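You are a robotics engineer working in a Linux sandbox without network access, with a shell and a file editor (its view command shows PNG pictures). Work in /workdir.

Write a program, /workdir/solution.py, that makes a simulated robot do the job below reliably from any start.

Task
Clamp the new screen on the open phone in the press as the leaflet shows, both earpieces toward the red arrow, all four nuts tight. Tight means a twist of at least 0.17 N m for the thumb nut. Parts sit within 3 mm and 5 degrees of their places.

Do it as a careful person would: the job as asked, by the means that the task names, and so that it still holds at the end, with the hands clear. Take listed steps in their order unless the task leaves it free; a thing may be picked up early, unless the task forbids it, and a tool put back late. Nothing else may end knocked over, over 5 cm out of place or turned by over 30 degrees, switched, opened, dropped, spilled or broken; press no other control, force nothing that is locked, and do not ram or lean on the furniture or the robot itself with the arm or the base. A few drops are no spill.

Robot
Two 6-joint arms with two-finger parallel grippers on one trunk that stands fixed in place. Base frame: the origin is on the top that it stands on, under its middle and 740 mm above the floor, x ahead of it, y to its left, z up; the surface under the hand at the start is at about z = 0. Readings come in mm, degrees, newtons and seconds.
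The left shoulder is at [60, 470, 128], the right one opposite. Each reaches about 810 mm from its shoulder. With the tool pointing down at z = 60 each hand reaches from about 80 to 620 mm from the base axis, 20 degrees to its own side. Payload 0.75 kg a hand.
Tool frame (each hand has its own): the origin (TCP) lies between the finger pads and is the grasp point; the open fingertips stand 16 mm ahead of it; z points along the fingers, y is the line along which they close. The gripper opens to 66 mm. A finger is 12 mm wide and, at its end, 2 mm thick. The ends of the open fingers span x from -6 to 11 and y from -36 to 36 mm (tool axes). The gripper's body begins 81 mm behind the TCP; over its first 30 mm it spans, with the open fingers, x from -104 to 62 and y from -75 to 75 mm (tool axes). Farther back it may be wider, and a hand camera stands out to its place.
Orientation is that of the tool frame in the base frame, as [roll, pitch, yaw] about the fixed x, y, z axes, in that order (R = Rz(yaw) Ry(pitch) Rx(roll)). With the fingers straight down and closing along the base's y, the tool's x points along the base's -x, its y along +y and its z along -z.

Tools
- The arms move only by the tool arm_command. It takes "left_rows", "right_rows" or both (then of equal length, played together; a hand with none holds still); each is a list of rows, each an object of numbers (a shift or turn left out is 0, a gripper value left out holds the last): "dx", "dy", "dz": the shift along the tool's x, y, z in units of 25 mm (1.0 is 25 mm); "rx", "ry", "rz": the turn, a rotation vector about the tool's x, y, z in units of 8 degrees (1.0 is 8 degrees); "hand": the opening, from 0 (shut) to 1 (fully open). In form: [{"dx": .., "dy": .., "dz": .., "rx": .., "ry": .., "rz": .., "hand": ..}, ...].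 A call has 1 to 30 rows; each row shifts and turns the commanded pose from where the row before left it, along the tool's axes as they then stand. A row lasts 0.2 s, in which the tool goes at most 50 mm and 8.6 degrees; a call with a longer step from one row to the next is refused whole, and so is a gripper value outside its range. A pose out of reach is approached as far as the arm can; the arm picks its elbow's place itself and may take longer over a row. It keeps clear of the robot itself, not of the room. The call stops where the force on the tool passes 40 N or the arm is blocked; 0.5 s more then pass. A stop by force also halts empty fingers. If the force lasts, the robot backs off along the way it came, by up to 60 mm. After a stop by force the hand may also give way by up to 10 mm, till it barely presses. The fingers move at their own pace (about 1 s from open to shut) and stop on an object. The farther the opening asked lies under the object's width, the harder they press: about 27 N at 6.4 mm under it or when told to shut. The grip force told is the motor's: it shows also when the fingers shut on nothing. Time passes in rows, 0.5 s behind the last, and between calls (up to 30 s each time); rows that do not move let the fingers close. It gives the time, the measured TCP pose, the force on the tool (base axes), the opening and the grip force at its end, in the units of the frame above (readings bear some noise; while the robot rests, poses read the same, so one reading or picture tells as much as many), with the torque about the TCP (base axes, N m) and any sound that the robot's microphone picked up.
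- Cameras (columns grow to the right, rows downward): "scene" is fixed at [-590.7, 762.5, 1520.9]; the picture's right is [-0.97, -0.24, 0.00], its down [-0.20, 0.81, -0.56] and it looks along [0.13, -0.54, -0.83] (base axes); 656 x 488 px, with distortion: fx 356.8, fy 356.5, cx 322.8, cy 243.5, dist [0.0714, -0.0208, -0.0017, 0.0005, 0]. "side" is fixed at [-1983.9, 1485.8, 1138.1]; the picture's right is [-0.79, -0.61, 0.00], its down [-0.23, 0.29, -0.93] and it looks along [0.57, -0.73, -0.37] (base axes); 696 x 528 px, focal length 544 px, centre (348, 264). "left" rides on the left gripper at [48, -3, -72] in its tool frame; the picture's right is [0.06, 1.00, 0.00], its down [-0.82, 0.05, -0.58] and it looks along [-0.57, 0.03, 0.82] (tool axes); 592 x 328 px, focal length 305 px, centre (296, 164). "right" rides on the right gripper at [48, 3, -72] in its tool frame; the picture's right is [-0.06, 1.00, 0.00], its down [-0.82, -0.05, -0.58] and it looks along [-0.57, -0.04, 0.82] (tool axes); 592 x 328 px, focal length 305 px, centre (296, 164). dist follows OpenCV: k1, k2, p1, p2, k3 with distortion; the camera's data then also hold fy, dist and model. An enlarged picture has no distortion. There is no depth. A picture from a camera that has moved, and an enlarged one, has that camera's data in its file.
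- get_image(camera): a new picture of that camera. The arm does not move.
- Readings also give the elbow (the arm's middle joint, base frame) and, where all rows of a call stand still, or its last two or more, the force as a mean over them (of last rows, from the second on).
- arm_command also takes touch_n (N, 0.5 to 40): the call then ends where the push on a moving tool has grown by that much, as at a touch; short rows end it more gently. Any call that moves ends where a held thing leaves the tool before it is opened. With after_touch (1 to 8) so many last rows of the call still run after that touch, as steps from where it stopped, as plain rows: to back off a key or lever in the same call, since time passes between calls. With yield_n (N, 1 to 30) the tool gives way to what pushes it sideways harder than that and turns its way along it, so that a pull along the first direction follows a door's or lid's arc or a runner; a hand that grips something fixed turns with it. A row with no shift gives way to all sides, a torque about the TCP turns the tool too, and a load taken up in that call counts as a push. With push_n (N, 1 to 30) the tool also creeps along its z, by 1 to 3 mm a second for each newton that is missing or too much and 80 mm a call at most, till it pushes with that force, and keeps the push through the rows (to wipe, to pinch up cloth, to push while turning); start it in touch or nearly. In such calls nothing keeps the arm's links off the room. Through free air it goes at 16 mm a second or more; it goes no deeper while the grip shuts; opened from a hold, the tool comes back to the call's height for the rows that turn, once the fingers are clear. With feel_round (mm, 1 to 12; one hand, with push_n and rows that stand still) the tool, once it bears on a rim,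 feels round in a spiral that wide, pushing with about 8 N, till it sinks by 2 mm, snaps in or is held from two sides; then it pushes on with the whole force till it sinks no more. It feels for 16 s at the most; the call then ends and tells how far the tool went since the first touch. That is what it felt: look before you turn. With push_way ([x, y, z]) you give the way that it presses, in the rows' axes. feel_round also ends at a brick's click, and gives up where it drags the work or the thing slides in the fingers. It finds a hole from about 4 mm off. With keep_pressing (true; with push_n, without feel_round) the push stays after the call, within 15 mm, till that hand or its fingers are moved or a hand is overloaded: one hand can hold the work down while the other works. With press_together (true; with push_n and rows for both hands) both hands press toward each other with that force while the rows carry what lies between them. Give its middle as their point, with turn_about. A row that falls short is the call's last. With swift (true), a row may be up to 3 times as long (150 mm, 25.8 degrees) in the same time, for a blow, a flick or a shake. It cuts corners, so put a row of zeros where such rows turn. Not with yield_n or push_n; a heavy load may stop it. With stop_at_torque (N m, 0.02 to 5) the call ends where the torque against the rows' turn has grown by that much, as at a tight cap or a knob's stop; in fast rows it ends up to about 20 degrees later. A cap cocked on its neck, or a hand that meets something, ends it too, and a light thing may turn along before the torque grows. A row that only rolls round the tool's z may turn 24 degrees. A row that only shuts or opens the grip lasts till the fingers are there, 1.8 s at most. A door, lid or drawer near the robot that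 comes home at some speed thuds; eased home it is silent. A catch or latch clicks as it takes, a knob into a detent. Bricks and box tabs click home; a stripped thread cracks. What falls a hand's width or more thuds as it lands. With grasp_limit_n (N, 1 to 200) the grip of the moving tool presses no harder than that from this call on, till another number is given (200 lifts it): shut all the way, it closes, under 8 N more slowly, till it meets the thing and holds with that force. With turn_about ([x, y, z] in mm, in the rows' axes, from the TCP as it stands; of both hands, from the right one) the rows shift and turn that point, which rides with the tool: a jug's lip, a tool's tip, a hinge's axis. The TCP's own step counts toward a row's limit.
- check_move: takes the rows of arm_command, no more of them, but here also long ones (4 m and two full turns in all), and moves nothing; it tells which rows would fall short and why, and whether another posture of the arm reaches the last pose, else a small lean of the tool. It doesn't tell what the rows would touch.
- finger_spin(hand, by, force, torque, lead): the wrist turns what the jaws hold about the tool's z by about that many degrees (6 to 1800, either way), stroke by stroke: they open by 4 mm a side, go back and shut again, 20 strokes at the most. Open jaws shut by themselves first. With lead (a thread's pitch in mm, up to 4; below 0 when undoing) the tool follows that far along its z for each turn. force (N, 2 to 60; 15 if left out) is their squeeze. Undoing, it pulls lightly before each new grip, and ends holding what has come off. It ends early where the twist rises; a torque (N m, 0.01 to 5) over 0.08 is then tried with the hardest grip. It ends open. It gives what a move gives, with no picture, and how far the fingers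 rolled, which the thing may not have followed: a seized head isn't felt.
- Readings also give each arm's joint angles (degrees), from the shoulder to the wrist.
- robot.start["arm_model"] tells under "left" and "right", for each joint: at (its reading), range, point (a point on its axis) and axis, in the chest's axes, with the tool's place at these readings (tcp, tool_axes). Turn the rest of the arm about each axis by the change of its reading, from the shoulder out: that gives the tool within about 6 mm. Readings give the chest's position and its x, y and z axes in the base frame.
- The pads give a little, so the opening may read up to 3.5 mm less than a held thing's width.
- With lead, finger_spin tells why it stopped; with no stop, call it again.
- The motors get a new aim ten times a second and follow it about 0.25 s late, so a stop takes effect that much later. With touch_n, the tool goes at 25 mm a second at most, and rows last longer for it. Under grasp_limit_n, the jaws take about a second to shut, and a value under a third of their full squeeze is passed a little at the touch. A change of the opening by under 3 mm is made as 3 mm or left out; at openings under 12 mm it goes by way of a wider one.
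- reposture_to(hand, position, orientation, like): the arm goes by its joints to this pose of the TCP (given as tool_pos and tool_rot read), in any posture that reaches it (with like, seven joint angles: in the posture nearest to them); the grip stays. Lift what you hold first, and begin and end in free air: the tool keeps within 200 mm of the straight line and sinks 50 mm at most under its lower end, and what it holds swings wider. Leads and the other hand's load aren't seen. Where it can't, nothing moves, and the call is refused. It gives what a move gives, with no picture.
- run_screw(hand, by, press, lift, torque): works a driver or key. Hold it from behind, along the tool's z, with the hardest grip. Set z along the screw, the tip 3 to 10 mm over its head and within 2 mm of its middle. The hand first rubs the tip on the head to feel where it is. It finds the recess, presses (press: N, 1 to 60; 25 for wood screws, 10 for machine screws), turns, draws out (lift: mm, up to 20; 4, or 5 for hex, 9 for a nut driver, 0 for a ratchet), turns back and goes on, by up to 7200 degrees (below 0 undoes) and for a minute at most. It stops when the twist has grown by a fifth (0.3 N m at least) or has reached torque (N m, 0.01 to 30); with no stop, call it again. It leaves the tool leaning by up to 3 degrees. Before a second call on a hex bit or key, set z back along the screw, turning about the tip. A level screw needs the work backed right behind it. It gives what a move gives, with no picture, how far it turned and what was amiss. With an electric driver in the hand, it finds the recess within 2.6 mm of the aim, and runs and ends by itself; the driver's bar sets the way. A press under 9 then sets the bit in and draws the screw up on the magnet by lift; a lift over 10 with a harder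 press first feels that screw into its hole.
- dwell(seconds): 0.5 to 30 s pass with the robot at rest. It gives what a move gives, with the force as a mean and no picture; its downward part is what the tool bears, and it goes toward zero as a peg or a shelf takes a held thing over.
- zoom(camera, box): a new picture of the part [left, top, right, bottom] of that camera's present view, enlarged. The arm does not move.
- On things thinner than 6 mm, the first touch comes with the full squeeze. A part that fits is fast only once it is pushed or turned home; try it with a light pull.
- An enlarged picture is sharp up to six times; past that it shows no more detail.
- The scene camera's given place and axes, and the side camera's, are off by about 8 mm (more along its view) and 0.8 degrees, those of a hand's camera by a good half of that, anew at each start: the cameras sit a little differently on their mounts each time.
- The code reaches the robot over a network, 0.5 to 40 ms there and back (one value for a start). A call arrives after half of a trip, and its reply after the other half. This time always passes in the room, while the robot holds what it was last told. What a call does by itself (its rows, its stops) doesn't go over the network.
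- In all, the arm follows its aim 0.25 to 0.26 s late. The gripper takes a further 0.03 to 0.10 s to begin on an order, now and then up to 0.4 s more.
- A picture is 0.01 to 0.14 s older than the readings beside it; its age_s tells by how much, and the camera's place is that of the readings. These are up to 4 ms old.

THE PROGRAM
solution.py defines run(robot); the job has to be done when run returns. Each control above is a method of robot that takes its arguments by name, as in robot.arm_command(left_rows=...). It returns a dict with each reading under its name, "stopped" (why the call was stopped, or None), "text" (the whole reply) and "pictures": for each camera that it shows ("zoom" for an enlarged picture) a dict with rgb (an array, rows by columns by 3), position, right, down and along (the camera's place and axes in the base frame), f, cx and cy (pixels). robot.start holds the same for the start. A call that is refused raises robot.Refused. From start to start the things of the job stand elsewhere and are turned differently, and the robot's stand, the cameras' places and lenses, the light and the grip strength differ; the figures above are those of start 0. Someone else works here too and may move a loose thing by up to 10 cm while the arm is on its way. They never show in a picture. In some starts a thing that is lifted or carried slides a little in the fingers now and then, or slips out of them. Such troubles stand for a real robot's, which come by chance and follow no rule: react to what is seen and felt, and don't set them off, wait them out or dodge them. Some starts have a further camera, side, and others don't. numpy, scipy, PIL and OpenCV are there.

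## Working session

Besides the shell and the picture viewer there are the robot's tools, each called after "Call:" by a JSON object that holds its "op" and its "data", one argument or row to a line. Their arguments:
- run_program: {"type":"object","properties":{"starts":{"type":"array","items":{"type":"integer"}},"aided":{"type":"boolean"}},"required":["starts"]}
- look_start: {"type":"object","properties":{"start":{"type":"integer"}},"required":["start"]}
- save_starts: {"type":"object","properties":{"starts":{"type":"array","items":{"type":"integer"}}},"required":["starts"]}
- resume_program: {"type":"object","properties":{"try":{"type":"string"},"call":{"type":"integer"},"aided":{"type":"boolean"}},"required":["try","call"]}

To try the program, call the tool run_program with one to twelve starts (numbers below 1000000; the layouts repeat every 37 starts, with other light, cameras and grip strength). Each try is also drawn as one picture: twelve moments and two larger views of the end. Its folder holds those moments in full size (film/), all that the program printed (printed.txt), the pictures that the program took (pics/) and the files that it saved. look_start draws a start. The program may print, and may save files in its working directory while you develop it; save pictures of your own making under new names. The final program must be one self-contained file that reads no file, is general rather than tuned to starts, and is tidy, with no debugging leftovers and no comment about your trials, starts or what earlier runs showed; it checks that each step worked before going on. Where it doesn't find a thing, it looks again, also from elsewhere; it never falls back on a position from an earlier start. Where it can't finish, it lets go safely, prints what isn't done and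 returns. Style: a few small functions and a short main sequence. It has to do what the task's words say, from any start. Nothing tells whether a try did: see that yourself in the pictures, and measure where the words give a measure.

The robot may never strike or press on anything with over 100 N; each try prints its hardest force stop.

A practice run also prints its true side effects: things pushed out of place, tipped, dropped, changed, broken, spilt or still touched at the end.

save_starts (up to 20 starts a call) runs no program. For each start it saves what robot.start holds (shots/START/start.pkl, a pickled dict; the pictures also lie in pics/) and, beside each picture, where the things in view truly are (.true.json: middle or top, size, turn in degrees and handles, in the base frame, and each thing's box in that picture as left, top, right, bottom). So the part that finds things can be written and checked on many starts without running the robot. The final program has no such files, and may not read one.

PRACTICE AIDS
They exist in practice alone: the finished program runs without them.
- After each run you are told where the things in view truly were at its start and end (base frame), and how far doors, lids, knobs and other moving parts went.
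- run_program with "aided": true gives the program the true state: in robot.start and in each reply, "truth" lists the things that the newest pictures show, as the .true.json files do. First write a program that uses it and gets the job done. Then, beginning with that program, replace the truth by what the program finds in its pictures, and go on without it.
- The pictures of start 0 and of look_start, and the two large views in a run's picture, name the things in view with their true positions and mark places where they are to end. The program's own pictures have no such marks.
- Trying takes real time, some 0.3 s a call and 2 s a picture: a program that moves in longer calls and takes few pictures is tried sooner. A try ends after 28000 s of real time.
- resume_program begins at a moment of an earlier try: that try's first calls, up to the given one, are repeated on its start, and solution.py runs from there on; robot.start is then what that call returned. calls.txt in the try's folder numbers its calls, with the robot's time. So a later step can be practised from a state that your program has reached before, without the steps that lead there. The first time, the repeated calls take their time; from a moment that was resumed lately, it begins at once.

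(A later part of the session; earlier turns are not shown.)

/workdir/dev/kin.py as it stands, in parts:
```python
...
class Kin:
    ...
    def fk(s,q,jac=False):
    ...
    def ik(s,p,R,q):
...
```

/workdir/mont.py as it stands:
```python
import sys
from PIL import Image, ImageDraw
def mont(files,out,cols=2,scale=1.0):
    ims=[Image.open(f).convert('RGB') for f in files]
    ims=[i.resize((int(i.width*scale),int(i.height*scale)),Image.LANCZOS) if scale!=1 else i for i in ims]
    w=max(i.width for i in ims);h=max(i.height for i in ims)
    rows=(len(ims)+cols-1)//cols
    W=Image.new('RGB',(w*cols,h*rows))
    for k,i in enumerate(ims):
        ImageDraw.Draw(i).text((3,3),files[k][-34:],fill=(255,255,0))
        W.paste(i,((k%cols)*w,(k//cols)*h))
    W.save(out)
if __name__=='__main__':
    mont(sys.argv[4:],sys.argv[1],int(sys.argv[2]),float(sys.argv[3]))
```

```bash
cd /workdir; cat > dev/a1.py <<'EOF'
import pickle,sys,numpy as np
sys.path.insert(0,'dev')
from kin import *
np.set_printoptions(precision=2,suppress=True,linewidth=200)
for s in (0,17):
    M,L,P,T=pickle.load(open(f'runs/005_start{s}/log.pkl','rb'))
    K={h:Kin(M[h],np.array([0,0,128.])) for h in M}
    prev={h:K[h].q0 for h in K}
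    for h,(p,R),r in L[1:]:
        if h!='right' and s==17: continue
        k=K[h];q=np.array(r[h+'_joint angles'])[k.idx]
        pf,Rf,J,_,_=k.fk(q,True)
        qc=k.ik(p,R,q)
        tau=J.T@np.r_[r[h+'_contact_force'],np.array(r[h+'_ft_torque'])*1000]/1000
        print(h[0],'q',q.round(0),'dq',np.sign(qc-prev[h]).astype(int),'e',qc-q,'tau',tau,'fk',(pf-r[h+'_tool_pos']).round(1))
        prev[h]=qc
EOF
python dev/a1.py; ls runs/005_start0/pics/*.png | xargs -n1 basename | tr '\n' ' '
```

```text
r q [ 64.   8.  96.  -0.  74. -28.] dq [ 1  1  1  1 -1 -1] e [-0.04  0.64  0.11  0.47  0.19 -0.6 ] tau [ 0.03 -2.18 -1.83 -0.08  0.05 -0.01] fk [-0.1  0.3  0.4]
r q [ 57.  10.  85.  -1.  86. -63.] dq [-1  1 -1 -1  1 -1] e [-0.45  0.63 -0.92  0.55  0.41 -0.73] tau [-0.39  1.86  6.04 -0.16  3.19  0.04] fk [-0.1  0.3  0.4]
r q [ 66.   0.  98.  -0.  84. -11.] dq [ 1 -1  1  1 -1  1] e [-0.09 -1.47  0.47  0.49 -0.36  0.17] tau [ 0.01 -0.37 -5.18  0.   -2.97 -0.03] fk [-0.2 -0.1  0. ]
r q [ 64.  13.  96.  -0.  72. -63.] dq [-1  1 -1 -1 -1 -1] e [-0.3   0.57 -0.85  0.35  0.1  -0.72] tau [0.   1.67 5.96 0.11 3.65 0.04] fk [-0.2 -0.1 -0.2]
r q [ 59.  13.  86.  -0.  81. -68.] dq [-1  1 -1 -1  1 -1] e [-0.38  0.51 -0.82  0.45  0.42 -0.64] tau [0.19 1.66 5.88 0.17 3.31 0.05] fk [ 0.   0.2 -0.2]
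r q [76. 17. 87. -1. 75. 81.] dq [ 1  1  1  1 -1  1] e [-0.05  0.46  0.    0.74  0.15  0.16] tau [ 0.11 -1.7  -1.06 -0.08  0.21 -0.07] fk [ 0.1  0.2 -0.1]
r q [ 65.   6. 100.  -0.  75. -23.] dq [-1 -1  1 -1 -1 -1] e [-0.21 -1.6   0.5   0.38  0.14 -0.62] tau [ 0.21 -0.27 -5.28  0.03 -3.72  0.02] fk [-0.   0.2  0.1]
r q [ 63.   5.  98.  -0.  79. -36.] dq [-1 -1 -1 -1  1 -1] e [-0.37 -1.58 -0.68  0.37  0.4  -0.9 ] tau [ 0.09  3.19  2.45  0.05 -0.35  0.03] fk [-0.2  0.1 -0.4]
r q [78. 10. 88. -1. 82. 66.] dq [ 1  1 -1  1  1  1] e [-0.1   0.37 -0.6   0.64  0.25  0.02] tau [-0.34  2.05  6.22 -0.16  3.21 -0.02] fk [-0.1 -0.1  0. ]
r q [68.  4. 94. -1. 83.  1.] dq [-1 -1  1 -1  1 -1] e [-0.29 -1.48  0.19  0.6   0.44 -0.77] tau [-0.05 -0.48 -5.3   0.07 -3.81  0.03] fk [ 0.  -0.1  0. ]
r q [ 65.   9.  95.  -0.  76. -16.] dq [-1  1  1 -1 -1 -1] e [-0.43  0.62  0.24  0.48 -0.31 -0.93] tau [ 0.05 -2.14 -2.46  0.06 -0.32  0.03] fk [-0.6  0.1  0.1]
r q [71.  6. 93. -0. 83. 18.] dq [ 1 -1 -1  1  1  1] e [ 0.03 -1.59 -0.73  0.51  0.46  0.01] tau [ 0.08  3.42  2.78 -0.07 -0.23 -0.03] fk [0.1 0.  0. ]
r q [ 27. -16. 105.   0.  93.  27.] dq [-1 -1  1  1  1  1] e [-0.33 -0.56 -0.97  0.02  0.58 -0.08] tau [ 0.04  2.11  2.25  0.02 -0.48  0.03] fk [ 0.2 -0.2  0.3]
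l q [ 82.  43.  33.  -1. 105.  78.] dq [ 1  1 -1  1  1  1] e [-0.32  0.2  -1.39  0.84  0.4  -0.08] tau [-0.2   4.41  7.09 -0.01  5.93 -0.03] fk [-0.4 -0.1  0.2]
l q [ 69.  37.  60.  -1.  85. -61.] dq [-1 -1  1 -1 -1 -1] e [-0.36 -2.52  0.26  0.96 -0.11 -0.53] tau [ 0.5  -1.8  -7.34  0.03 -5.53 -0.03] fk [-0.6 -0.5 -0.3]
l q [76. 24. 68. -1. 89. 14.] dq [ 1 -1  1  1  1  1] e [-0.25 -2.2  -0.19  0.91  0.33  0.06] tau [-0.23  0.78 -2.08 -0.2  -2.44 -0.04] fk [-0.3 -0.   0. ]
l q [73. 31. 64. -1. 85. 18.] dq [-1  1 -1  1 -1  1] e [-0.54  0.28 -1.24  0.91  0.   -0.31] tau [ 0.35  2.52  6.44  0.11  4.59 -0.03] fk [-0.2 -0.1  0.1]
l q [76. 26. 67. -1. 88. 38.] dq [ 1 -1  1  1  1  1] e [-0.18 -2.23 -0.1   0.93  0.67 -0.01] tau [-0.36 -0.64 -5.8  -0.3  -4.92 -0.05] fk [-0.1 -0.2  0.2]
l q [75. 30. 68. -1. 82. 27.] dq [-1  1  1 -1 -1 -1] e [-0.43  0.15 -0.48  0.92  0.17 -0.69] tau [ 0.47 -1.96 -1.07  0.22  0.3   0.05] fk [-0.1  0.2 -0.4]
l q [74. 26. 64. -1. 93. 13.] dq [-1 -1 -1 -1  1 -1] e [-0.52 -2.11 -1.07  0.91  0.42 -0.72] tau [ 0.36  3.81  2.37  0.2  -0.26  0.03] fk [0.4 0.  0.4]
l q [ 64.  33.  57.  -1.  91. -77.] dq [-1  1 -1 -1 -1 -1] e [-0.47  0.17 -0.78  0.85  0.12 -0.64] tau [ 0.2  -1.24  0.01  0.2   0.95  0.04] fk [-0.5 -0.3  0.1]
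l q [73. 25. 67. -1. 90. -2.] dq [ 1 -1  1  1 -1  1] e [-0.23 -2.2   0.07  0.9   0.08  0.04] tau [-0.07 -0.98 -6.31  0.   -4.96 -0.02] fk [-0.1 -0.1 -0.4]
l q [ 65.  23.  67.  -1.  91. -38.] dq [-1 -1  1 -1  1 -1] e [-0.42 -2.1   0.13  0.97  0.11 -0.74] tau [ 0.88 -0.83 -5.77  0.28 -4.56  0.02] fk [0.3 0.2 0.3]
l q [ 62.  31.  51.  -1.  98. -76.] dq [-1  1 -1 -1  1 -1] e [-0.38  0.53 -1.35  0.85  0.34 -0.41] tau [0.56 3.12 6.96 0.12 5.07 0.02] fk [-0.   0.2  0.1]
l q [ 62.  39.  38.  -1. 104. -85.] dq [-1  1 -1 -1  1 -1] e [-0.41  0.28 -1.03  0.85  0.26 -0.45] tau [0.3  4.21 7.26 0.07 5.72 0.02] fk [-0.2 -0.1 -0.3]
l q [ 27. -17. 104.  -0.  93.  27.] dq [-1 -1  1  1 -1  1] e [-0.84 -0.46 -0.08  0.52  0.58 -0.28] tau [ 0.06 -0.59 -4.52  0.02 -2.91 -0.06] fk [ 0.1 -0.2 -0.1]
r q [ 68.  26.  69.  -0.  84. -23.] dq [ 1  1  1 -1 -1 -1] e [ 0.23  0.93  0.45  0.18 -0.62 -0.32] tau [-0.88 -2.01 -1.65 -0.38 -0.03  0.05] fk [ 0.  -0.1  0.3]
r q [ 63.  28.  56.   0.  96. -57.] dq [-1  1 -1 -1  1 -1] e [-0.21  1.06 -0.94 -0.04  0.51 -0.48] tau [0.48 1.61 5.59 0.11 4.17 0.01] fk [ 0.1 -0.2  0.3]
r q [71. 19. 73. -0. 89. -6.] dq [ 1 -1  1  1 -1  1] e [ 0.28 -1.98  0.71  0.29  0.03  0.46] tau [-0.26 -0.24 -5.53 -0.2  -4.36 -0.01] fk [ 0.4  0.  -0.1]
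r q [ 69.  31.  67.  -0.  83. -58.] dq [-1  1 -1 -1 -1 -1] e [-0.24  0.42  0.27  0.16 -0.56 -0.36] tau [ 0.01  1.64  5.85 -0.03  4.42  0.05] fk [ 0.5 -0.2 -0.4]
r q [ 65.  32.  55.  -0.  92. -63.] dq [-1  1 -1 -1  1 -1] e [-0.22  0.66 -0.83  0.06  0.69 -0.57] tau [ 0.06  2.55  6.24 -0.04  4.34  0.01] fk [-0.1 -0.3 -0.5]
r q [78. 38. 52. -0. 90. 84.] dq [ 1  1 -1  1 -1  1] e [ 0.08  0.59 -0.13  0.34 -0.35  0.01] tau [-0.1   2.43  6.51  0.06  5.19 -0.  ] fk [ 0.3  0.3 -0.2]
r q [ 70.  24.  75.  -0.  83. -18.] dq [-1 -1  1 -1 -1 -1] e [-0.26 -1.57  0.25  0.28 -0.12 -0.76] tau [ 0.3  -0.28 -5.72  0.18 -4.12  0.03] fk [ 0.4 -0.2  0.3]
r q [ 69.  23.  72.  -0.  86. -31.] dq [-1 -1 -1 -1  1 -1] e [-0.38 -1.69 -0.39  0.27  0.33 -0.61] tau [ 0.5   3.63  1.62  0.2  -0.92  0.02] fk [ 0.2 -0.  -0.6]
r q [80. 31. 54. -0. 94. 69.] dq [ 1  1 -1  1  1  1] e [-0.13  0.62 -0.63  0.44  0.64 -0.19] tau [-0.36  2.73  6.37 -0.11  4.38 -0.05] fk [0.4 0.2 0.4]
r q [73. 22. 68. -0. 91.  5.] dq [-1 -1  1 -1 -1 -1] e [-0.4  -1.35 -0.1   0.3   0.11 -0.68] tau [ 0.68 -1.09 -6.28  0.39 -4.43  0.  ] fk [ 0.4 -0.1  0.4]
r q [ 70.  26.  69.  -0.  85. -12.] dq [-1  1 -1 -1 -1 -1] e [-0.26  0.83 -0.48  0.19 -0.2  -0.55] tau [-0.06  1.54  5.68 -0.13  4.3  -0.01] fk [-0.4  0.   0.4]
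r q [75. 26. 64. -0. 92. 22.] dq [ 1 -1 -1  1  1  1] e [-0.   -1.99 -0.24  0.32  0.38 -0.01] tau [-0.16  3.7   1.79  0.06 -0.79 -0.01] fk [ 0.2 -0.5 -0.1]
r q [ 26. -16. 104.   1.  93.  26.] dq [-1 -1  1  1  1  1] e [ 0.25 -0.84 -0.08 -0.58  0.67  0.41] tau [-0.1   0.05 -4.12 -0.1  -3.09  0.04] fk [-0.1 -0.   0.2]
000_left.png 000_right.png 000_scene.png 000_side.png 003_right.png 004_zoom.png 005_zoom.png 008_right.png 009_zoom.png 010_zoom.png 012_right.png 013_zoom.png 014_zoom.png 016_right.png 018_right.png 021_right.png 023_right.png 025_right.png 028_right.png 030_right.png 032_right.png 034_right.png 038_left.png 039_zoom.png 040_zoom.png 043_left.png 044_zoom.png 045_zoom.png 047_left.png 048_zoom.png 049_zoom.png 051_left.png 053_left.png 056_left.png 058_left.png 060_left.png 063_left.png 065_left.png 067_left.png 069_left.png 
```

```bash
cd /workdir; python mont.py pics/m.png 3 1.1 runs/005_start0/pics/0{03,04,05,08,09,10,43,44,45}_*.png
```

```text
(no output)
```

View /workdir/pics/m.png

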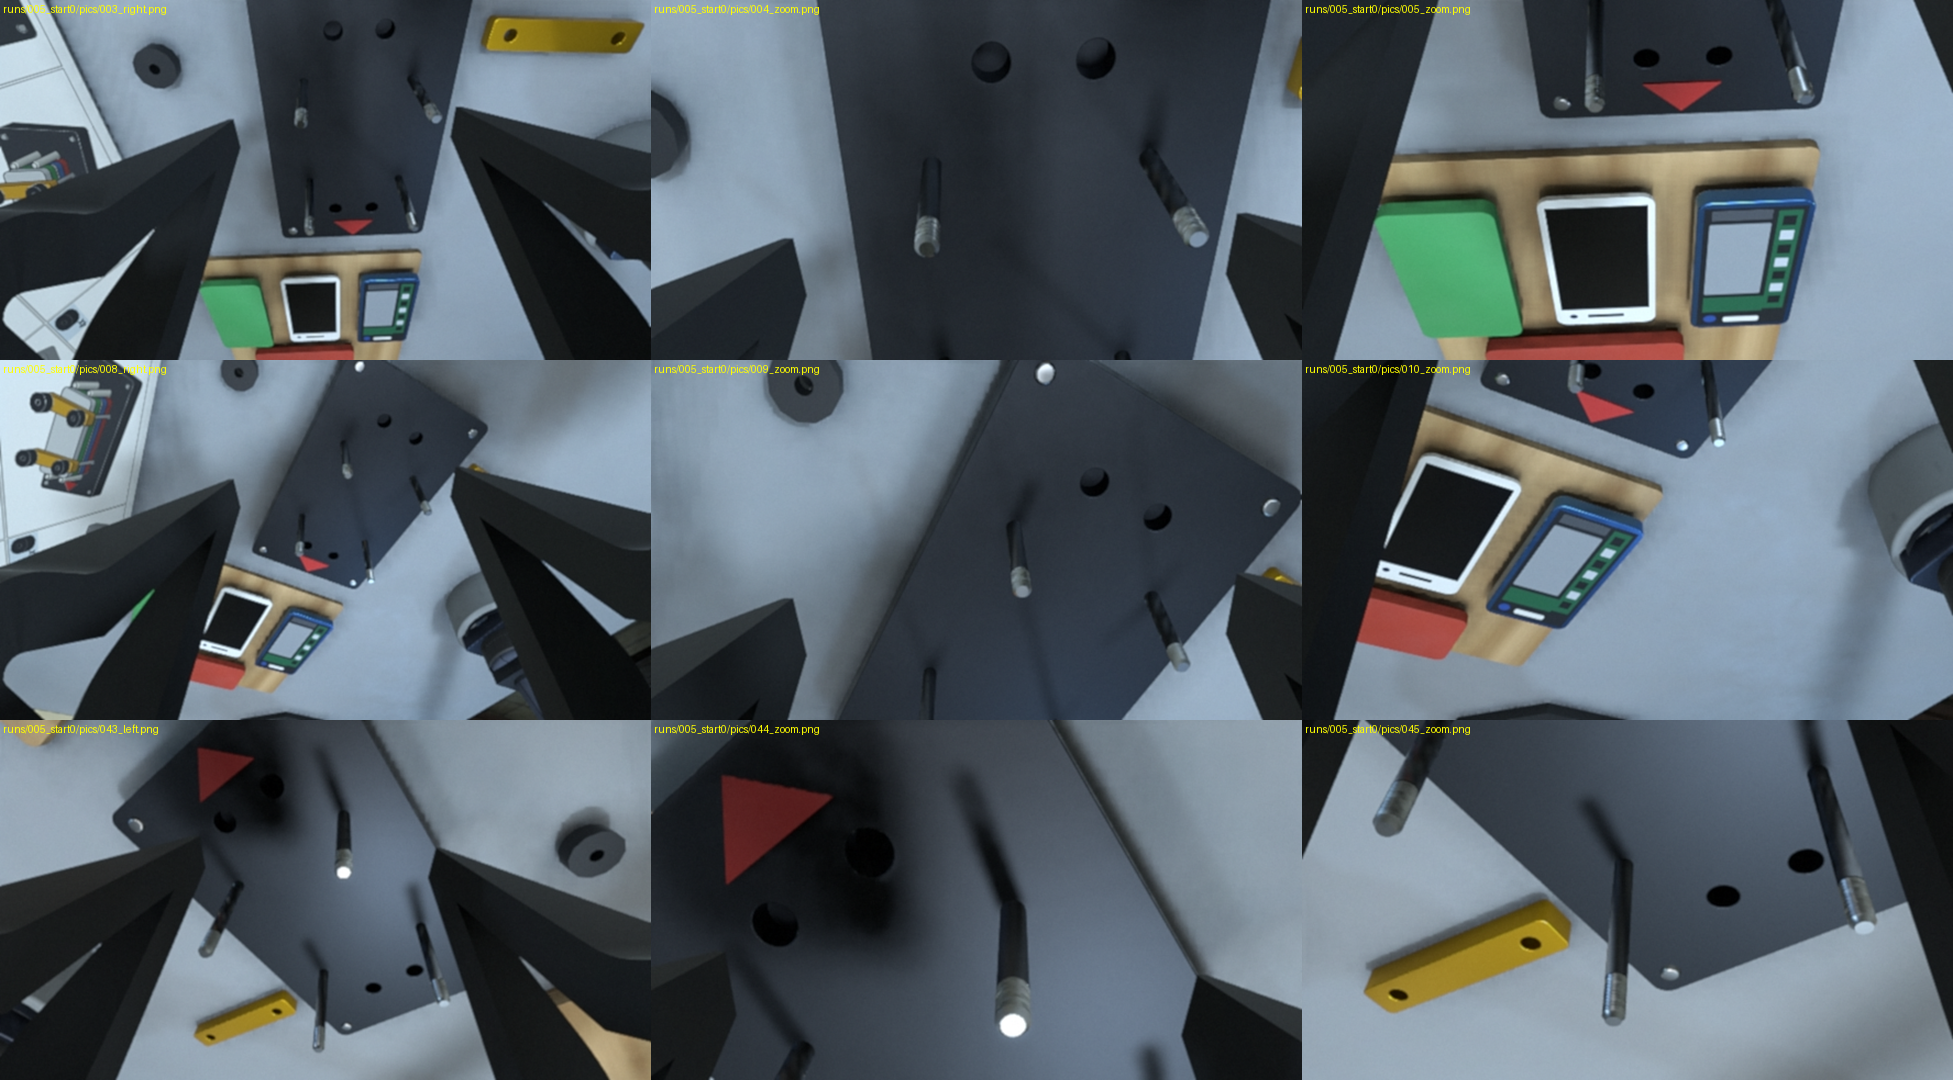

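```bash
cd /workdir; cat > dev/a2.py <<'EOF'
import pickle,sys,numpy as np,cv2
from scipy.optimize import least_squares
from scipy.spatial.transform import Rotation as Rot
np.set_printoptions(precision=2,suppress=True,linewidth=200)
M,L,P,T=pickle.load(open('runs/005_start0/log.pkl','rb'))
# montage coords /1.1
def m(x,y): return np.array([(x%651)/1.1,(y%360)/1.1])
# name: hole(sx,sy) ; sx=+1 is +x ; sy=+1 arrow end
obs={1:{'h+-':m(991,62),'h--':m(1095,58),'b+-':m(932,159),'b--':m(1148,151),'t+-':m(927,249),'t--':m(1198,238)},
     2:{'h++':m(1646,57),'h-+':m(1718,55),'a+':m(1642,84),'a-':m(1722,81),'a0':m(1681,111),'s++':m(1562,103),'t++':m(1595,106),'t-+':m(1804,98)},
     4:{'h+-':m(1094,481),'h--':m(1157,516),'s+-':m(1045,373),'s--':m(1271,507),'t+-':m(1022,590),'t--':m(1181,665),'b+-':m(1014,523),'b--':m(1151,594),'b++':m(929,670)},
     5:{'s++':m(1502,379),'s-+':m(1682,446),'h-+':m(1643,391),'a-':m(1633,411),'a0':m(1593,422),'t-+':m(1719,442)},
    }
print([ (i,p[2],round(p[1]['f'])) for i,p in enumerate(P)])
obs[22]={'h++':m(869,852),'h-+':m(774,924),'a+':m(832,796),'a-':m(727,883),'a0':m(722,775),'t++':m(1013,1025),'b++':m(1015,903)}
obs[23]={'h+-':m(1805,861),'h--':m(1723,895),'s--':m(1670,973),'t--':m(1613,1019),'t+-':m(1863,927),'t-+':m(1387,826),'b--':m(1622,862),'b+-':m(1817,770)}
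grp={1:0,2:0,4:1,5:1,22:2,23:2}
def pt(n,g):
    sg={'+':1,'-':-1}
    if n[0]=='h': return [sg[n[1]]*g[0],sg[n[2]]*g[1],0]
    if n[0]=='s': return [sg[n[1]]*g[2],sg[n[2]]*g[3],1]
    if n[0]=='b': return [sg[n[1]]*g[4],sg[n[2]]*g[5],0]
    if n[0]=='t': return [sg[n[1]]*g[4],sg[n[2]]*g[5],g[6]]
    if n=='a0': return [0,g[7],0]
    return [sg[n[1]]*g[8],g[9],0]
def res(x):
    g=x[:10];c=x[10:13];r=[]
    for i,o in obs.items():
        p=P[i][1];d=x[13+6*grp[i]:19+6*grp[i]]
        R=np.array([p['right'],p['down'],p['along']]).T;R=Rot.from_rotvec(d[3:]/100).as_matrix()@R;t=p['position']+d[:3]
        for n,uv in o.items():
            X=R.T@(c+pt(n,g)-t);r+=list(X[:2]/X[2]*p['f']+[p['cx'],p['cy']]-uv)
    r+=list(x[13:]/8); r.append((g[4]-34)*10)
    return np.array(r)
x=np.r_[16,68,55,90,35,35,60,98,15,82,228,-56,16,np.zeros(18)]
s=least_squares(res,x);print(s.x[:10],s.x[10:13],s.x[13:].reshape(3,6),np.std(s.fun))
EOF
python dev/a2.py
```

```text
[(0, 'right', 305), (1, 'right', 610), (2, 'right', 610), (3, 'right', 305), (4, 'right', 610), (5, 'right', 610), (6, 'right', 305), (7, 'right', 610), (8, 'right', 610), (9, 'right', 305), (10, 'right', 305), (11, 'right', 305), (12, 'right', 305), (13, 'right', 305), (14, 'right', 305), (15, 'right', 305), (16, 'right', 305), (17, 'right', 305), (18, 'left', 305), (19, 'left', 610), (20, 'left', 610), (21, 'left', 305), (22, 'left', 610), (23, 'left', 610), (24, 'left', 305), (25, 'left', 610), (26, 'left', 610), (27, 'left', 305), (28, 'left', 305), (29, 'left', 305), (30, 'left', 305), (31, 'left', 305), (32, 'left', 305), (33, 'left', 305), (34, 'left', 305), (35, 'left', 305)]
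[14.94 69.2  51.78 93.16 33.99 39.64 54.23 99.74 16.64 83.  ] [211.33 -52.33   8.18] [[-0.79 -6.49  2.26  3.8   4.06  0.86]
 [ 1.09 -3.23  4.15  4.41  3.99  1.84]
 [-0.3   9.71 -6.41 -0.67  2.47  2.35]] 1.3432823489300458
```

```bash
cd /workdir; cat > dev/v0.py <<'EOF'
import numpy as np,cv2
from scipy.optimize import least_squares
from scipy.spatial.transform import Rotation as Rot
from scipy.ndimage import gaussian_filter1d
def rv(w): return cv2.Rodrigues(np.asarray(w,float))[0]
class V:
    def __init__(s,p):
        s.rgb=p['rgb'];s.f=p['f'];s.c=np.array([p['cx'],p['cy']]);s.t=np.array(p['position'],float)
        s.R=Rot.from_matrix(np.array([p['right'],p['down'],p['along']]).T).as_matrix()
        s.img=s.rgb.astype(np.float32)
    def proj(s,X,R=None,t=None):
        Y=(X-(s.t if t is None else t))@(s.R if R is None else R)
        return Y[...,:2]/np.maximum(Y[...,2:],1)*s.f+s.c
def seg(a,b,step=3):
    a=np.array(a,float);b=np.array(b,float);n=max(2,int(np.linalg.norm(b-a)/step));t=(np.arange(n)+.5)/n
    return a+t[:,None]*(b-a),np.tile((b-a)/np.linalg.norm(b-a),(n,1))
def segn(a,b,n):
    a=np.array(a,float);b=np.array(b,float);t=(np.arange(n)+.5)/n
    return a+t[:,None]*(b-a),np.tile((b-a)/np.linalg.norm(b-a),(n,1))
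def circ(c,r,n=16,a0=0,a1=2*np.pi):
    a=a0+(np.arange(n)+.5)/n*(a1-a0)
    return np.array(c)+r*np.c_[np.cos(a),np.sin(a),0*a],np.c_[-np.sin(a),np.cos(a),0*a]
def cat(L): return tuple(np.concatenate(x) for x in zip(*L))
def rrect(a,b,r,z,n=(30,50,5)):
    return cat([segn([a,-b+r,z],[a,b-r,z],n[1]),circ([a-r,b-r,z],r,n[2],0,np.pi/2),segn([a-r,b,z],[-a+r,b,z],n[0]),circ([-a+r,b-r,z],r,n[2],np.pi/2,np.pi),
       segn([-a,b-r,z],[-a,-b+r,z],n[1]),circ([-a+r,-b+r,z],r,n[2],np.pi,1.5*np.pi),segn([-a+r,-b,z],[a-r,-b,z],n[0]),circ([a-r,-b+r,z],r,n[2],1.5*np.pi,2*np.pi)])
def search(v,uv,nrm,w,r):
    # w: (n,3) colour weights of (outside - inside)
    s=np.arange(-r,r+.01,.5);tg=nrm[:,::-1]*[1,-1]
    pr=0
    for k in(-1,0,1):
        p=(uv[:,None]+k*tg[:,None]+s[None,:,None]*nrm[:,None]-.5).astype(np.float32)
        pr=pr+cv2.remap(v.img,p[...,0],p[...,1],cv2.INTER_LINEAR,borderMode=cv2.BORDER_REPLICATE)/3
    pr=(pr*w[:,None]).sum(2);d=gaussian_filter1d(pr,1.6,axis=1,order=1,mode='nearest')*2
    i=np.clip(d.argmax(1),1,len(s)-2);n=np.arange(len(i));a,b,c=d[n,i-1],d[n,i],d[n,i+1]
    off=s[i]+.5*np.clip(.5*(a-c)/np.minimum(a-2*b+c,-1e-6),-1,1)
    return off,b*((b>=a)&(b>=c))
def fingermask(shape,v):
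    u=(np.stack(np.meshgrid(np.arange(shape[1]),np.arange(shape[0])),-1)-v.c)/v.f*305.3+[296,164]
    x=np.abs(u[...,0]-305);y=u[...,1]
    return (x>80)&(y>100+np.maximum(x-110,0)*.3)&(x>80+(y-140)*.3)
EOF
cat > dev/a3.py <<'EOF'
import pickle,sys
sys.path.insert(0,'dev')
from v0 import *
np.set_printoptions(precision=2,suppress=True,linewidth=200)
Y=np.ones(3)/3;RED=np.array([-1,.5,.5])
names='hx hy hr sx sy sr sz A B r ay0 ay1 ax'.split()
g0=np.array([15,69,5.6,52,93,3.5,1,60,104,6,83,100,16.6])
def model(g):
    hx,hy,hr,sx,sy,sr,sz,A,B,r,ay0,ay1,ax=g;C=[];W=[];K=[]
    def add(c,w,k):C.append(c);W.append(np.tile(w,(len(c[0]),1)));K.extend([k]*len(c[0]))
    add(rrect(A,B,r,0),Y,0)
    for a in(1,-1):
        for b in(1,-1):
            add(circ([a*hx,b*hy,0],hr,20),Y,1);add(circ([a*sx,b*sy,sz],sr,10),-Y,2)
    T=[[-ax,ay0,0],[ax,ay0,0],[0,ay1,0]]
    for i in range(3):add(segn(T[i],T[(i+1)%3],10),RED,3)
    return *cat(C),np.concatenate(W),np.array(K)
def measure(v,g,R,t,r):
    X,T,W,K=model(g);uv=v.proj(X,R,t);d=v.proj(X+T*.1,R,t)-uv;d/=np.linalg.norm(d,axis=1)[:,None]+1e-9
    n=np.c_[-d[:,1],d[:,0]]
    out=np.c_[T[:,1],-T[:,0],0*T[:,0]]
    n*=np.sign(((v.proj(X+out*.1,R,t)-uv)*n).sum(1))[:,None]
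    H,Wd=v.rgb.shape[:2]
    ok=(uv[:,0]>3)&(uv[:,0]<Wd-3)&(uv[:,1]>3)&(uv[:,1]<H-3)
    ii=np.clip(uv.astype(int),0,[Wd-1,H-1]);ok&=~v.mask[ii[:,1],ii[:,0]]
    ok&=(K!=0)|(((t-X)*out).sum(1)<0)
    off,st=search(v,uv,n,W,r);ok&=st>np.where(K==1,2,4)
    return np.where(ok)[0],(uv+n*off[:,None])[ok],n[ok]
def fit(v,g,R,t,rs):
    X=model(g)[0]
    for r in rs:
        i,p,n=measure(v,g,R,t,r)
        if len(i)<30:return R,t,9,0
        f=lambda x:np.r_[((v.proj(X[i],rv(x[3:]/200)@R,t+x[:3])-p)*n).sum(1),x*.02*r/5]
        s=least_squares(f,np.zeros(6),loss='cauchy',f_scale=r/6);R=rv(s.x[3:]/200)@R;t=t+s.x[:3]
    return R,t,np.median(abs(s.fun)),(abs(s.fun)<.7).sum()
def coarse(v,g,c):
    # search image shift using dark mask
    X=model(g)[0][model(g)[3]==0];best=None
    gr=cv2.GaussianBlur(np.log(v.img.mean(2)+15),(0,0),2)
    ins=X*[.93,.96,1];ou=X*[1.07,1.04,1];H,Wd=gr.shape
    for dx in range(-40,41,3):
        for dy in range(-40,41,3):
            t=v.t-c+[dx,dy,0];a=v.proj(ins,v.R,t).astype(int);b=v.proj(ou,v.R,t).astype(int)
            ok=((a>=0)&(b>=0)&(a<[Wd,H])&(b<[Wd,H])).all(1);a=a[ok];b=b[ok];m=~v.mask[b[:,1],b[:,0]]
            sc=np.clip(gr[b[m,1],b[m,0]]-gr[a[m,1],a[m,0]],-.5,.5).sum()
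            if best is None or sc>best[0]:best=(sc,t)
    return best[1]
if __name__=='__main__':
    D=[]
    for s in(0,4,9,17):
        M,L,P,T=pickle.load(open(f'runs/005_start{s}/log.pkl','rb'))
        c=np.array([t for t in T if t['name']=='new screen'][0]['centre'])*[1,1,0]+[-45,-218,14]
        for k,(r,p,h) in enumerate(P):
            v=V(p);v.mask=fingermask(v.rgb.shape,v)
            if v.f<400: R,t,e,n=fit(v,g0,v.R,coarse(v,g0,c),[14,10,6,4,3]);base=len(D)
            D.append(dict(s=s,k=k,h=h,r=r,v=v,R=R,t=t,base=base,c=c,ok=n>100))
            if v.f<400:print(s,k,round(e,2),n,end=' | ')
    g=g0
    for it in range(3):
        ms=[measure(d['v'],g,D[d['base']]['R'],D[d['base']]['t'],4 if d['v'].f>400 else 3) if d['ok'] else None for d in D]
        B=[i for i,d in enumerate(D) if d['base']==i and d['ok']];ix={b:j for j,b in enumerate(B)}
        def f(x):
            X=model(x[:13])[0];r=[[(x[1]-69)*100]]
            for d,m in zip(D,ms):
                if m is None:continue
                b=D[d['base']];y=x[13+6*ix[d['base']]:][:6]
                r.append(((d['v'].proj(X[m[0]],rv(y[3:]/200)@b['R'],b['t']+y[:3])-m[1])*m[2]).sum(1))
            return np.concatenate(r)
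        from scipy.sparse import lil_matrix
        x0=np.r_[g,np.zeros(6*len(B))];S=lil_matrix((len(f(x0)),len(x0)));S[:,:13]=1;o=1
        for d,m in zip(D,ms):
            if m is None:continue
            S[o:o+len(m[0]),13+6*ix[d['base']]:19+6*ix[d['base']]]=1;o+=len(m[0])
        s=least_squares(f,x0,jac_sparsity=S,loss='cauchy',f_scale=.4,max_nfev=25,x_scale='jac');g=s.x[:13]
        for b in B:
            y=s.x[13+6*ix[b]:][:6];D[b]['R']=rv(y[3:]/200)@D[b]['R'];D[b]['t']=D[b]['t']+y[:3]
        print('\n',dict(zip(names,g.round(2).tolist())),np.median(abs(s.fun)))
    pickle.dump((g,D),open('dev/press_fit.pkl','wb'))
EOF
time python dev/a3.py
```

```text
0 0 0.41 168 | 0 3 0.36 151 | 0 6 0.43 192 | 0 9 0.31 80 | 0 10 0.6 125 | 0 11 0.08 86 | 0 12 0.42 175 | 0 13 0.41 179 | 0 14 0.37 114 | 0 15 0.35 183 | 0 16 0.29 166 | 0 17 0.5 139 | 0 18 0.22 114 | 0 21 0.53 114 | 0 24 0.3 134 | 0 27 0.43 126 | 0 28 0.12 85 | 0 29 0.44 123 | 0 30 0.44 132 | 0 31 0.27 112 | 0 32 0.31 155 | 0 33 0.52 154 | 0 34 0.35 135 | 0 35 0.21 139 | 4 0 0.45 179 | 4 3 0.39 150 | 4 6 0.38 205 | 4 9 0.3 134 | 4 10 0.43 150 | 4 11 0.31 101 | 4 12 0.49 174 | 4 13 0.46 192 | 4 14 0.21 115 | 4 15 0.33 163 | 4 16 0.34 170 | 4 17 0.41 143 | 4 18 0.25 142 | 4 21 0.41 154 | 4 24 0.38 160 | 4 27 0.31 109 | 4 28 0.14 145 | 4 29 0.33 124 | 4 30 0.34 138 | 4 31 0.35 154 | 4 32 0.38 167 | 4 33 0.49 166 | 4 34 0.31 173 | 4 35 0.29 167 | 9 0 0.44 157 | 9 3 0.33 163 | 9 6 0.37 199 | 9 9 0.46 121 | 9 10 0.33 141 | 9 11 0.15 82 | 9 12 0.37 168 | 9 13 0.5 179 | 9 14 0.19 114 | 9 15 0.32 176 | 9 16 0.3 155 | 9 17 0.4 152 | 9 18 0.36 135 | 9 21 0.5 127 | 9 24 0.39 145 | 9 27 0.38 101 | 9 28 0.17 126 | 9 29 0.37 136 | 9 30 0.28 127 | 9 31 0.34 128 | 9 32 0.31 153 | 9 33 0.48 151 | 9 34 0.24 140 | 9 35 0.17 145 |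 17 0 0.45 184 | 17 3 0.57 42 | 17 6 0.3 181 | 17 9 0.22 72 | 17 10 0.45 37 | 17 11 0.35 113 | 17 12 0.21 100 | 17 13 0.85 43 | 17 14 0.24 131 | 17 15 0.34 166 | 17 16 0.42 168 | 17 17 0.33 121 | 17 18 0.24 124 | 17 21 0.3 104 | 17 24 0.3 150 | 17 27 0.4 100 | 17 28 0.23 134 | 17 29 0.32 128 | 17 30 0.41 125 | 17 31 0.12 65 | 17 32 0.25 152 | 17 33 0.49 158 | 17 34 0.24 138 | 17 35 0.19 128 | 
 {'hx': 14.69, 'hy': 69.1, 'hr': 5.34, 'sx': 50.88, 'sy': 93.22, 'sr': 3.12, 'sz': 0.87, 'A': 60.32, 'B': 103.64, 'r': 6.47, 'ay0': 82.79, 'ay1': 100.56, 'ax': 17.3} 0.3569677662179508

 {'hx': 14.69, 'hy': 69.14, 'hr': 5.35, 'sx': 50.53, 'sy': 92.81, 'sr': 3.06, 'sz': 1.21, 'A': 60.38, 'B': 103.59, 'r': 6.54, 'ay0': 82.72, 'ay1': 100.62, 'ax': 17.47} 0.3624991040861545

 {'hx': 14.69, 'hy': 69.15, 'hr': 5.35, 'sx': 50.51, 'sy': 92.76, 'sr': 3.06, 'sz': 1.22, 'A': 60.41, 'B': 103.55, 'r': 6.62, 'ay0': 82.69, 'ay1': 100.63, 'ax': 17.54} 0.36137882806964705
real	0m24.462s
user	0m29.978s
sys	0m1.984s
```

```bash
cd /workdir; cat > dev/a4.py <<'EOF'
import sys;sys.path.insert(0,'dev')
from a3 import *
g,D=pickle.load(open('dev/press_fit.pkl','rb'))
from PIL import Image
ims=[]
for i in (0,1,2,3,4,12,21,22,23):
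    d=D[i];v=d['v'];b=D[d['base']];im=cv2.resize(v.rgb,None,fx=1,fy=1).copy()
    im=(255*(im/255.)**.7).astype(np.uint8)
    for p in v.proj(model(g)[0],b['R'],b['t']): 
        if abs(p).max()<2000: cv2.circle(im,tuple((p*8-4).astype(int)),4,(0,255,0),-1,cv2.LINE_AA,3)
    ims.append(im)
Image.fromarray(np.vstack([np.hstack(ims[i:i+3]) for i in(0,3,6)])).save('pics/m.png')
EOF
python dev/a4.py
```

```text
(no output)
```

View /workdir/pics/m.png

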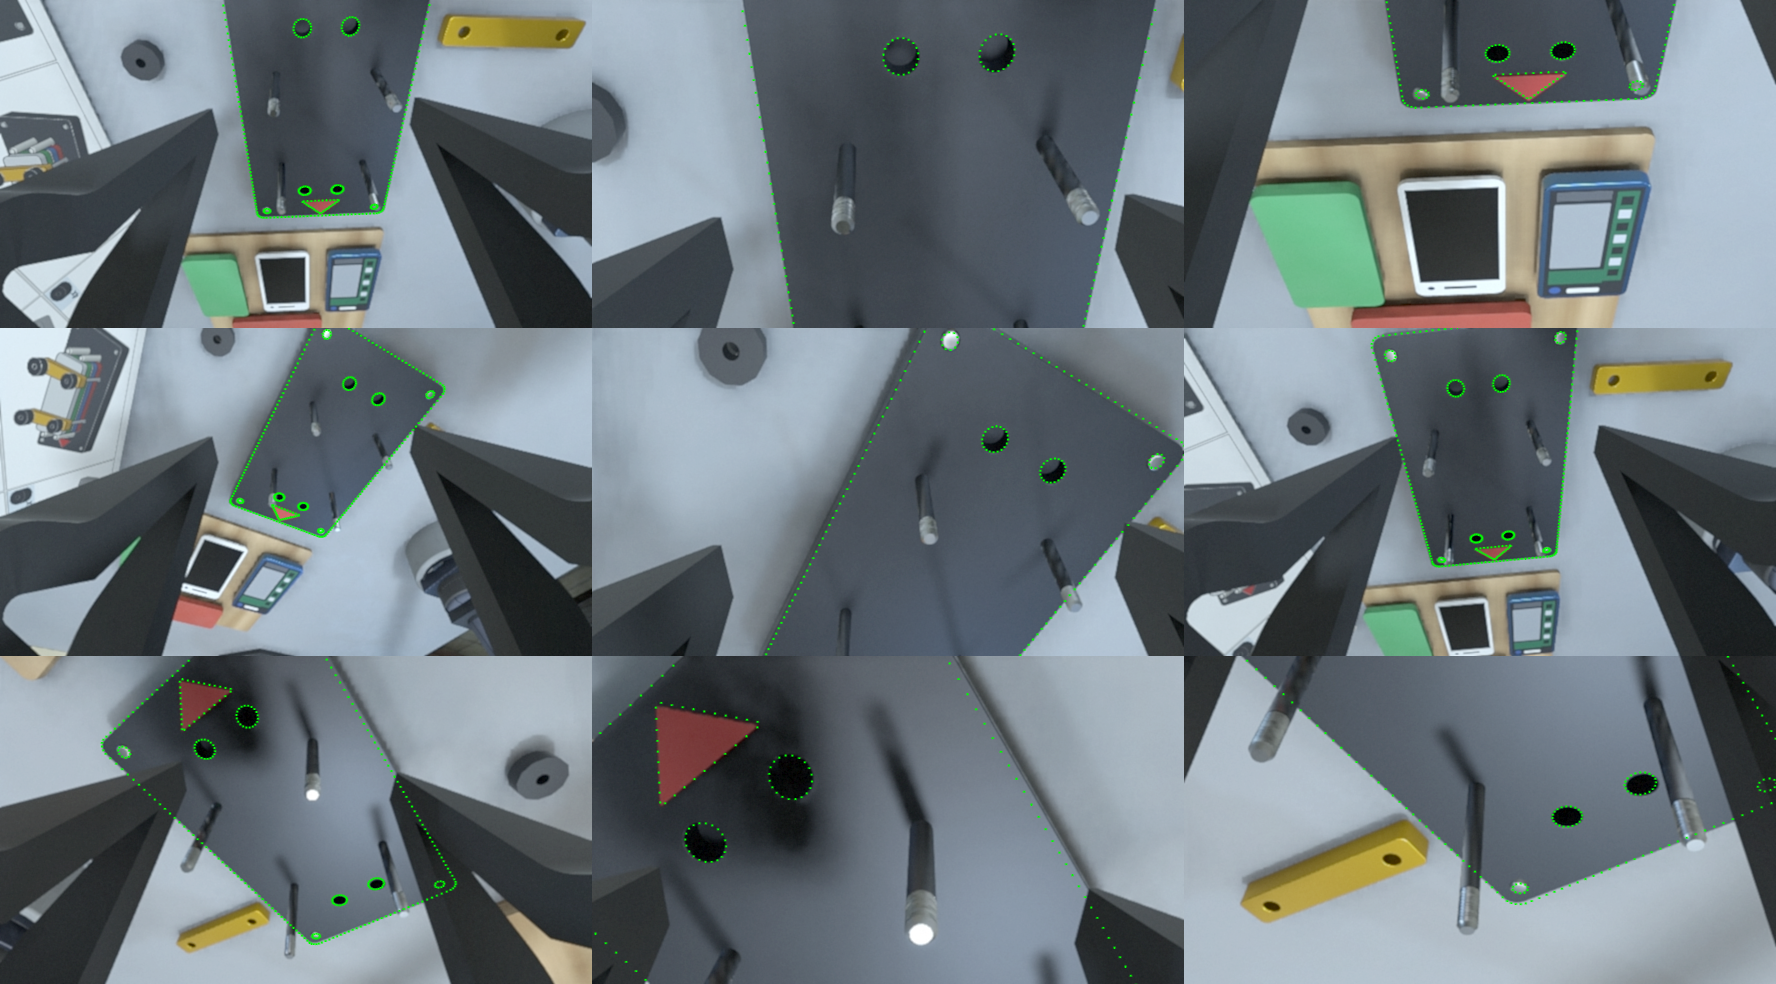

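```bash
cd /workdir; cat > dev/a5.py <<'EOF'
import sys;sys.path.insert(0,'dev')
import a3
from a3 import *
g,D=pickle.load(open('dev/press_fit.pkl','rb'))
names=a3.names+['oy','az','fs','k1','dcx','dcy','bias']
m0=a3.model
def model(g):
    X,T,W,K=m0(g[:13]);X[K==0,1]+=g[13];X[K==2,1]+=g[13];X[K==3,2]+=g[14];return X,T,W,K
a3.model=model
g=np.r_[g,0,0,0,0,0,0,0]
def proj(v,X,R,t,g):
    Y=(X-t)@R;u=Y[:,:2]/Y[:,2:];u=u*(1+g[15]/100+g[16]/100*(u**2).sum(1,keepdims=True))+g[17:19]/305
    return u*v.f+v.c
B=[i for i,d in enumerate(D) if d['base']==i and d['ok']]
free=[0,2,3,4,5,6,7,8,9,10,11,12,13,14,19]+([15,16,17,18] if len(sys.argv)>1 else [])
g[1]=69
for it in range(8):
    X,_,W,K=model(g);Xs=[]
    for j in free:
        h=g.copy();h[j]+=1e-3;Xs.append((model(h)[0],h))
    Hs=np.zeros((len(free),)*2);bs=np.zeros(len(free));keep=[];allr=[];allk=[]
    for b in B:
        Jg=[];Jp=[];r=[];R,t=D[b]['R'],D[b]['t']
        for d in D:
            if d['base']!=b:continue
            v=d['v'];i,p,n=measure(v,g,R,t,4 if v.f>400 else 3)
            f=lambda X,R,t,g:((proj(v,X[i],R,t,g)-p)*n).sum(1)+g[19]*np.sign(W[i].sum(1).round(3))
            r0=f(X,R,t,g);r.append(r0);allk.append(K[i])
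            Jg.append(np.array([(f(x,R,t,h)-r0)*1e3 for x,h in Xs]).T)
            Jp.append(np.array([(f(X,rv(e[3:]/200)@R,t+e[:3],g)-r0)*1e3 for e in np.eye(6)*1e-3]).T)
        r=np.concatenate(r);Jg=np.vstack(Jg);Jp=np.vstack(Jp);w=1/(1+(r/.4)**2);allr.append(r)
        Hi=np.linalg.inv(Jp.T@(Jp*w[:,None])+1e-4*np.eye(6));C=Jp.T@(Jg*w[:,None]);bp=Jp.T@(w*r)
        Hs+=Jg.T@(Jg*w[:,None])-C.T@Hi@C;bs+=Jg.T@(w*r)-C.T@Hi@bp;keep.append((Hi,C,bp))
    dg=-np.linalg.solve(Hs+1e-6*np.eye(len(free)),bs)*1.3;g[free]+=dg
    for b,(Hi,C,bp) in zip(B,keep):
        y=-Hi@(bp+C@dg);D[b]['R']=rv(y[3:]/200)@D[b]['R'];D[b]['t']=D[b]['t']+y[:3]
    r=np.concatenate(allr);k=np.concatenate(allk)
print(dict(zip(names,g.round(2).tolist())),[np.median(abs(r[k==j])).round(2) for j in range(4)])
if len(sys.argv)==1:pickle.dump((g,D),open('dev/press_fit2.pkl','wb'))
EOF
python dev/a5.py; python dev/a5.py 1
```

```text
{'hx': 14.97, 'hy': 69.0, 'hr': 5.8, 'sx': 51.63, 'sy': 92.85, 'sr': 2.71, 'sz': 1.26, 'A': 62.27, 'B': 103.55, 'r': 6.97, 'ay0': 82.23, 'ay1': 99.44, 'ax': 17.45, 'oy': -0.02, 'az': 1.56, 'fs': 0.0, 'k1': 0.0, 'dcx': 0.0, 'dcy': 0.0, 'bias': -0.56} [np.float64(0.09), np.float64(0.23), np.float64(0.3), np.float64(0.23)]
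{'hx': 14.35, 'hy': 69.0, 'hr': 6.19, 'sx': 50.81, 'sy': 93.1, 'sr': 0.28, 'sz': 2.62, 'A': 63.45, 'B': 105.11, 'r': 6.95, 'ay0': 83.71, 'ay1': 95.14, 'ax': 11.57, 'oy': -1.21, 'az': 10.43, 'fs': -0.87, 'k1': 0.6, 'dcx': 2.52, 'dcy': 2.98, 'bias': -0.6} [np.float64(1.14), np.float64(4.74), np.float64(4.56), np.float64(2.86)]
```

```bash
cd /workdir; python - <<'EOF'
import re
s=open('dev/v0.py').read()
s=s.replace("""    pr=(pr*w[:,None]).sum(2);d=gaussian_filter1d(pr,1.6,axis=1,order=1,mode='nearest')*2
    i=np.clip(d.argmax(1),1,len(s)-2);n=np.arange(len(i));a,b,c=d[n,i-1],d[n,i],d[n,i+1]
    off=s[i]+.5*np.clip(.5*(a-c)/np.minimum(a-2*b+c,-1e-6),-1,1)
    return off,b*((b>=a)&(b>=c))""","""    import os
    G=float(os.environ.get('G',2.2))
    lin=((pr/255)**G*w[:,None]).sum(2)
    pr=(pr*w[:,None]).sum(2);d=gaussian_filter1d(pr,1.6,axis=1,order=1,mode='nearest')*2
    i=d.argmax(1);n=np.arange(len(i));st=d[n,i]
    d=gaussian_filter1d(lin,1.6,axis=1,order=1,mode='nearest')
    i=np.clip(np.where(abs(np.arange(len(s))-i[:,None])<=3,d,-9).argmax(1),1,len(s)-2);a,b,c=d[n,i-1],d[n,i],d[n,i+1]
    off=s[i]+.5*np.clip(.5*(a-c)/np.minimum(a-2*b+c,-1e-12),-1,1)
    return off,st*((b>=a)&(b>=c))""")
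open('dev/v0.py','w').write(s)
EOF
sed -i 's/bs)\*1.3/bs)*1.0/; s/range(8)/range(14)/' dev/a5.py; G=3 python dev/a5.py;  G=2.2 python dev/a5.py 1; G=2.2 python dev/a5.py
```

```text
{'hx': 14.96, 'hy': 69.0, 'hr': 5.77, 'sx': 51.6, 'sy': 92.91, 'sr': 2.76, 'sz': 1.08, 'A': 62.11, 'B': 103.43, 'r': 6.72, 'ay0': 82.74, 'ay1': 98.91, 'ax': 16.42, 'oy': -0.0, 'az': 1.55, 'fs': 0.0, 'k1': 0.0, 'dcx': 0.0, 'dcy': 0.0, 'bias': -0.08} [np.float64(0.08), np.float64(0.11), np.float64(0.34), np.float64(0.14)]
{'hx': 15.19, 'hy': 69.0, 'hr': 5.6, 'sx': 52.0, 'sy': 95.1, 'sr': 0.57, 'sz': 2.05, 'A': 63.02, 'B': 101.18, 'r': 3.62, 'ay0': 81.56, 'ay1': 90.93, 'ax': 17.77, 'oy': -1.8, 'az': 1.53, 'fs': 0.97, 'k1': -0.57, 'dcx': -1.25, 'dcy': -0.01, 'bias': -0.28} [np.float64(2.83), np.float64(2.78), np.float64(2.52), np.float64(3.09)]
{'hx': 14.96, 'hy': 69.0, 'hr': 5.78, 'sx': 51.61, 'sy': 92.9, 'sr': 2.76, 'sz': 1.15, 'A': 62.14, 'B': 103.45, 'r': 6.78, 'ay0': 82.63, 'ay1': 99.05, 'ax': 16.64, 'oy': -0.0, 'az': 1.55, 'fs': 0.0, 'k1': 0.0, 'dcx': 0.0, 'dcy': 0.0, 'bias': -0.22} [np.float64(0.09), np.float64(0.14), np.float64(0.32), np.float64(0.12)]
```

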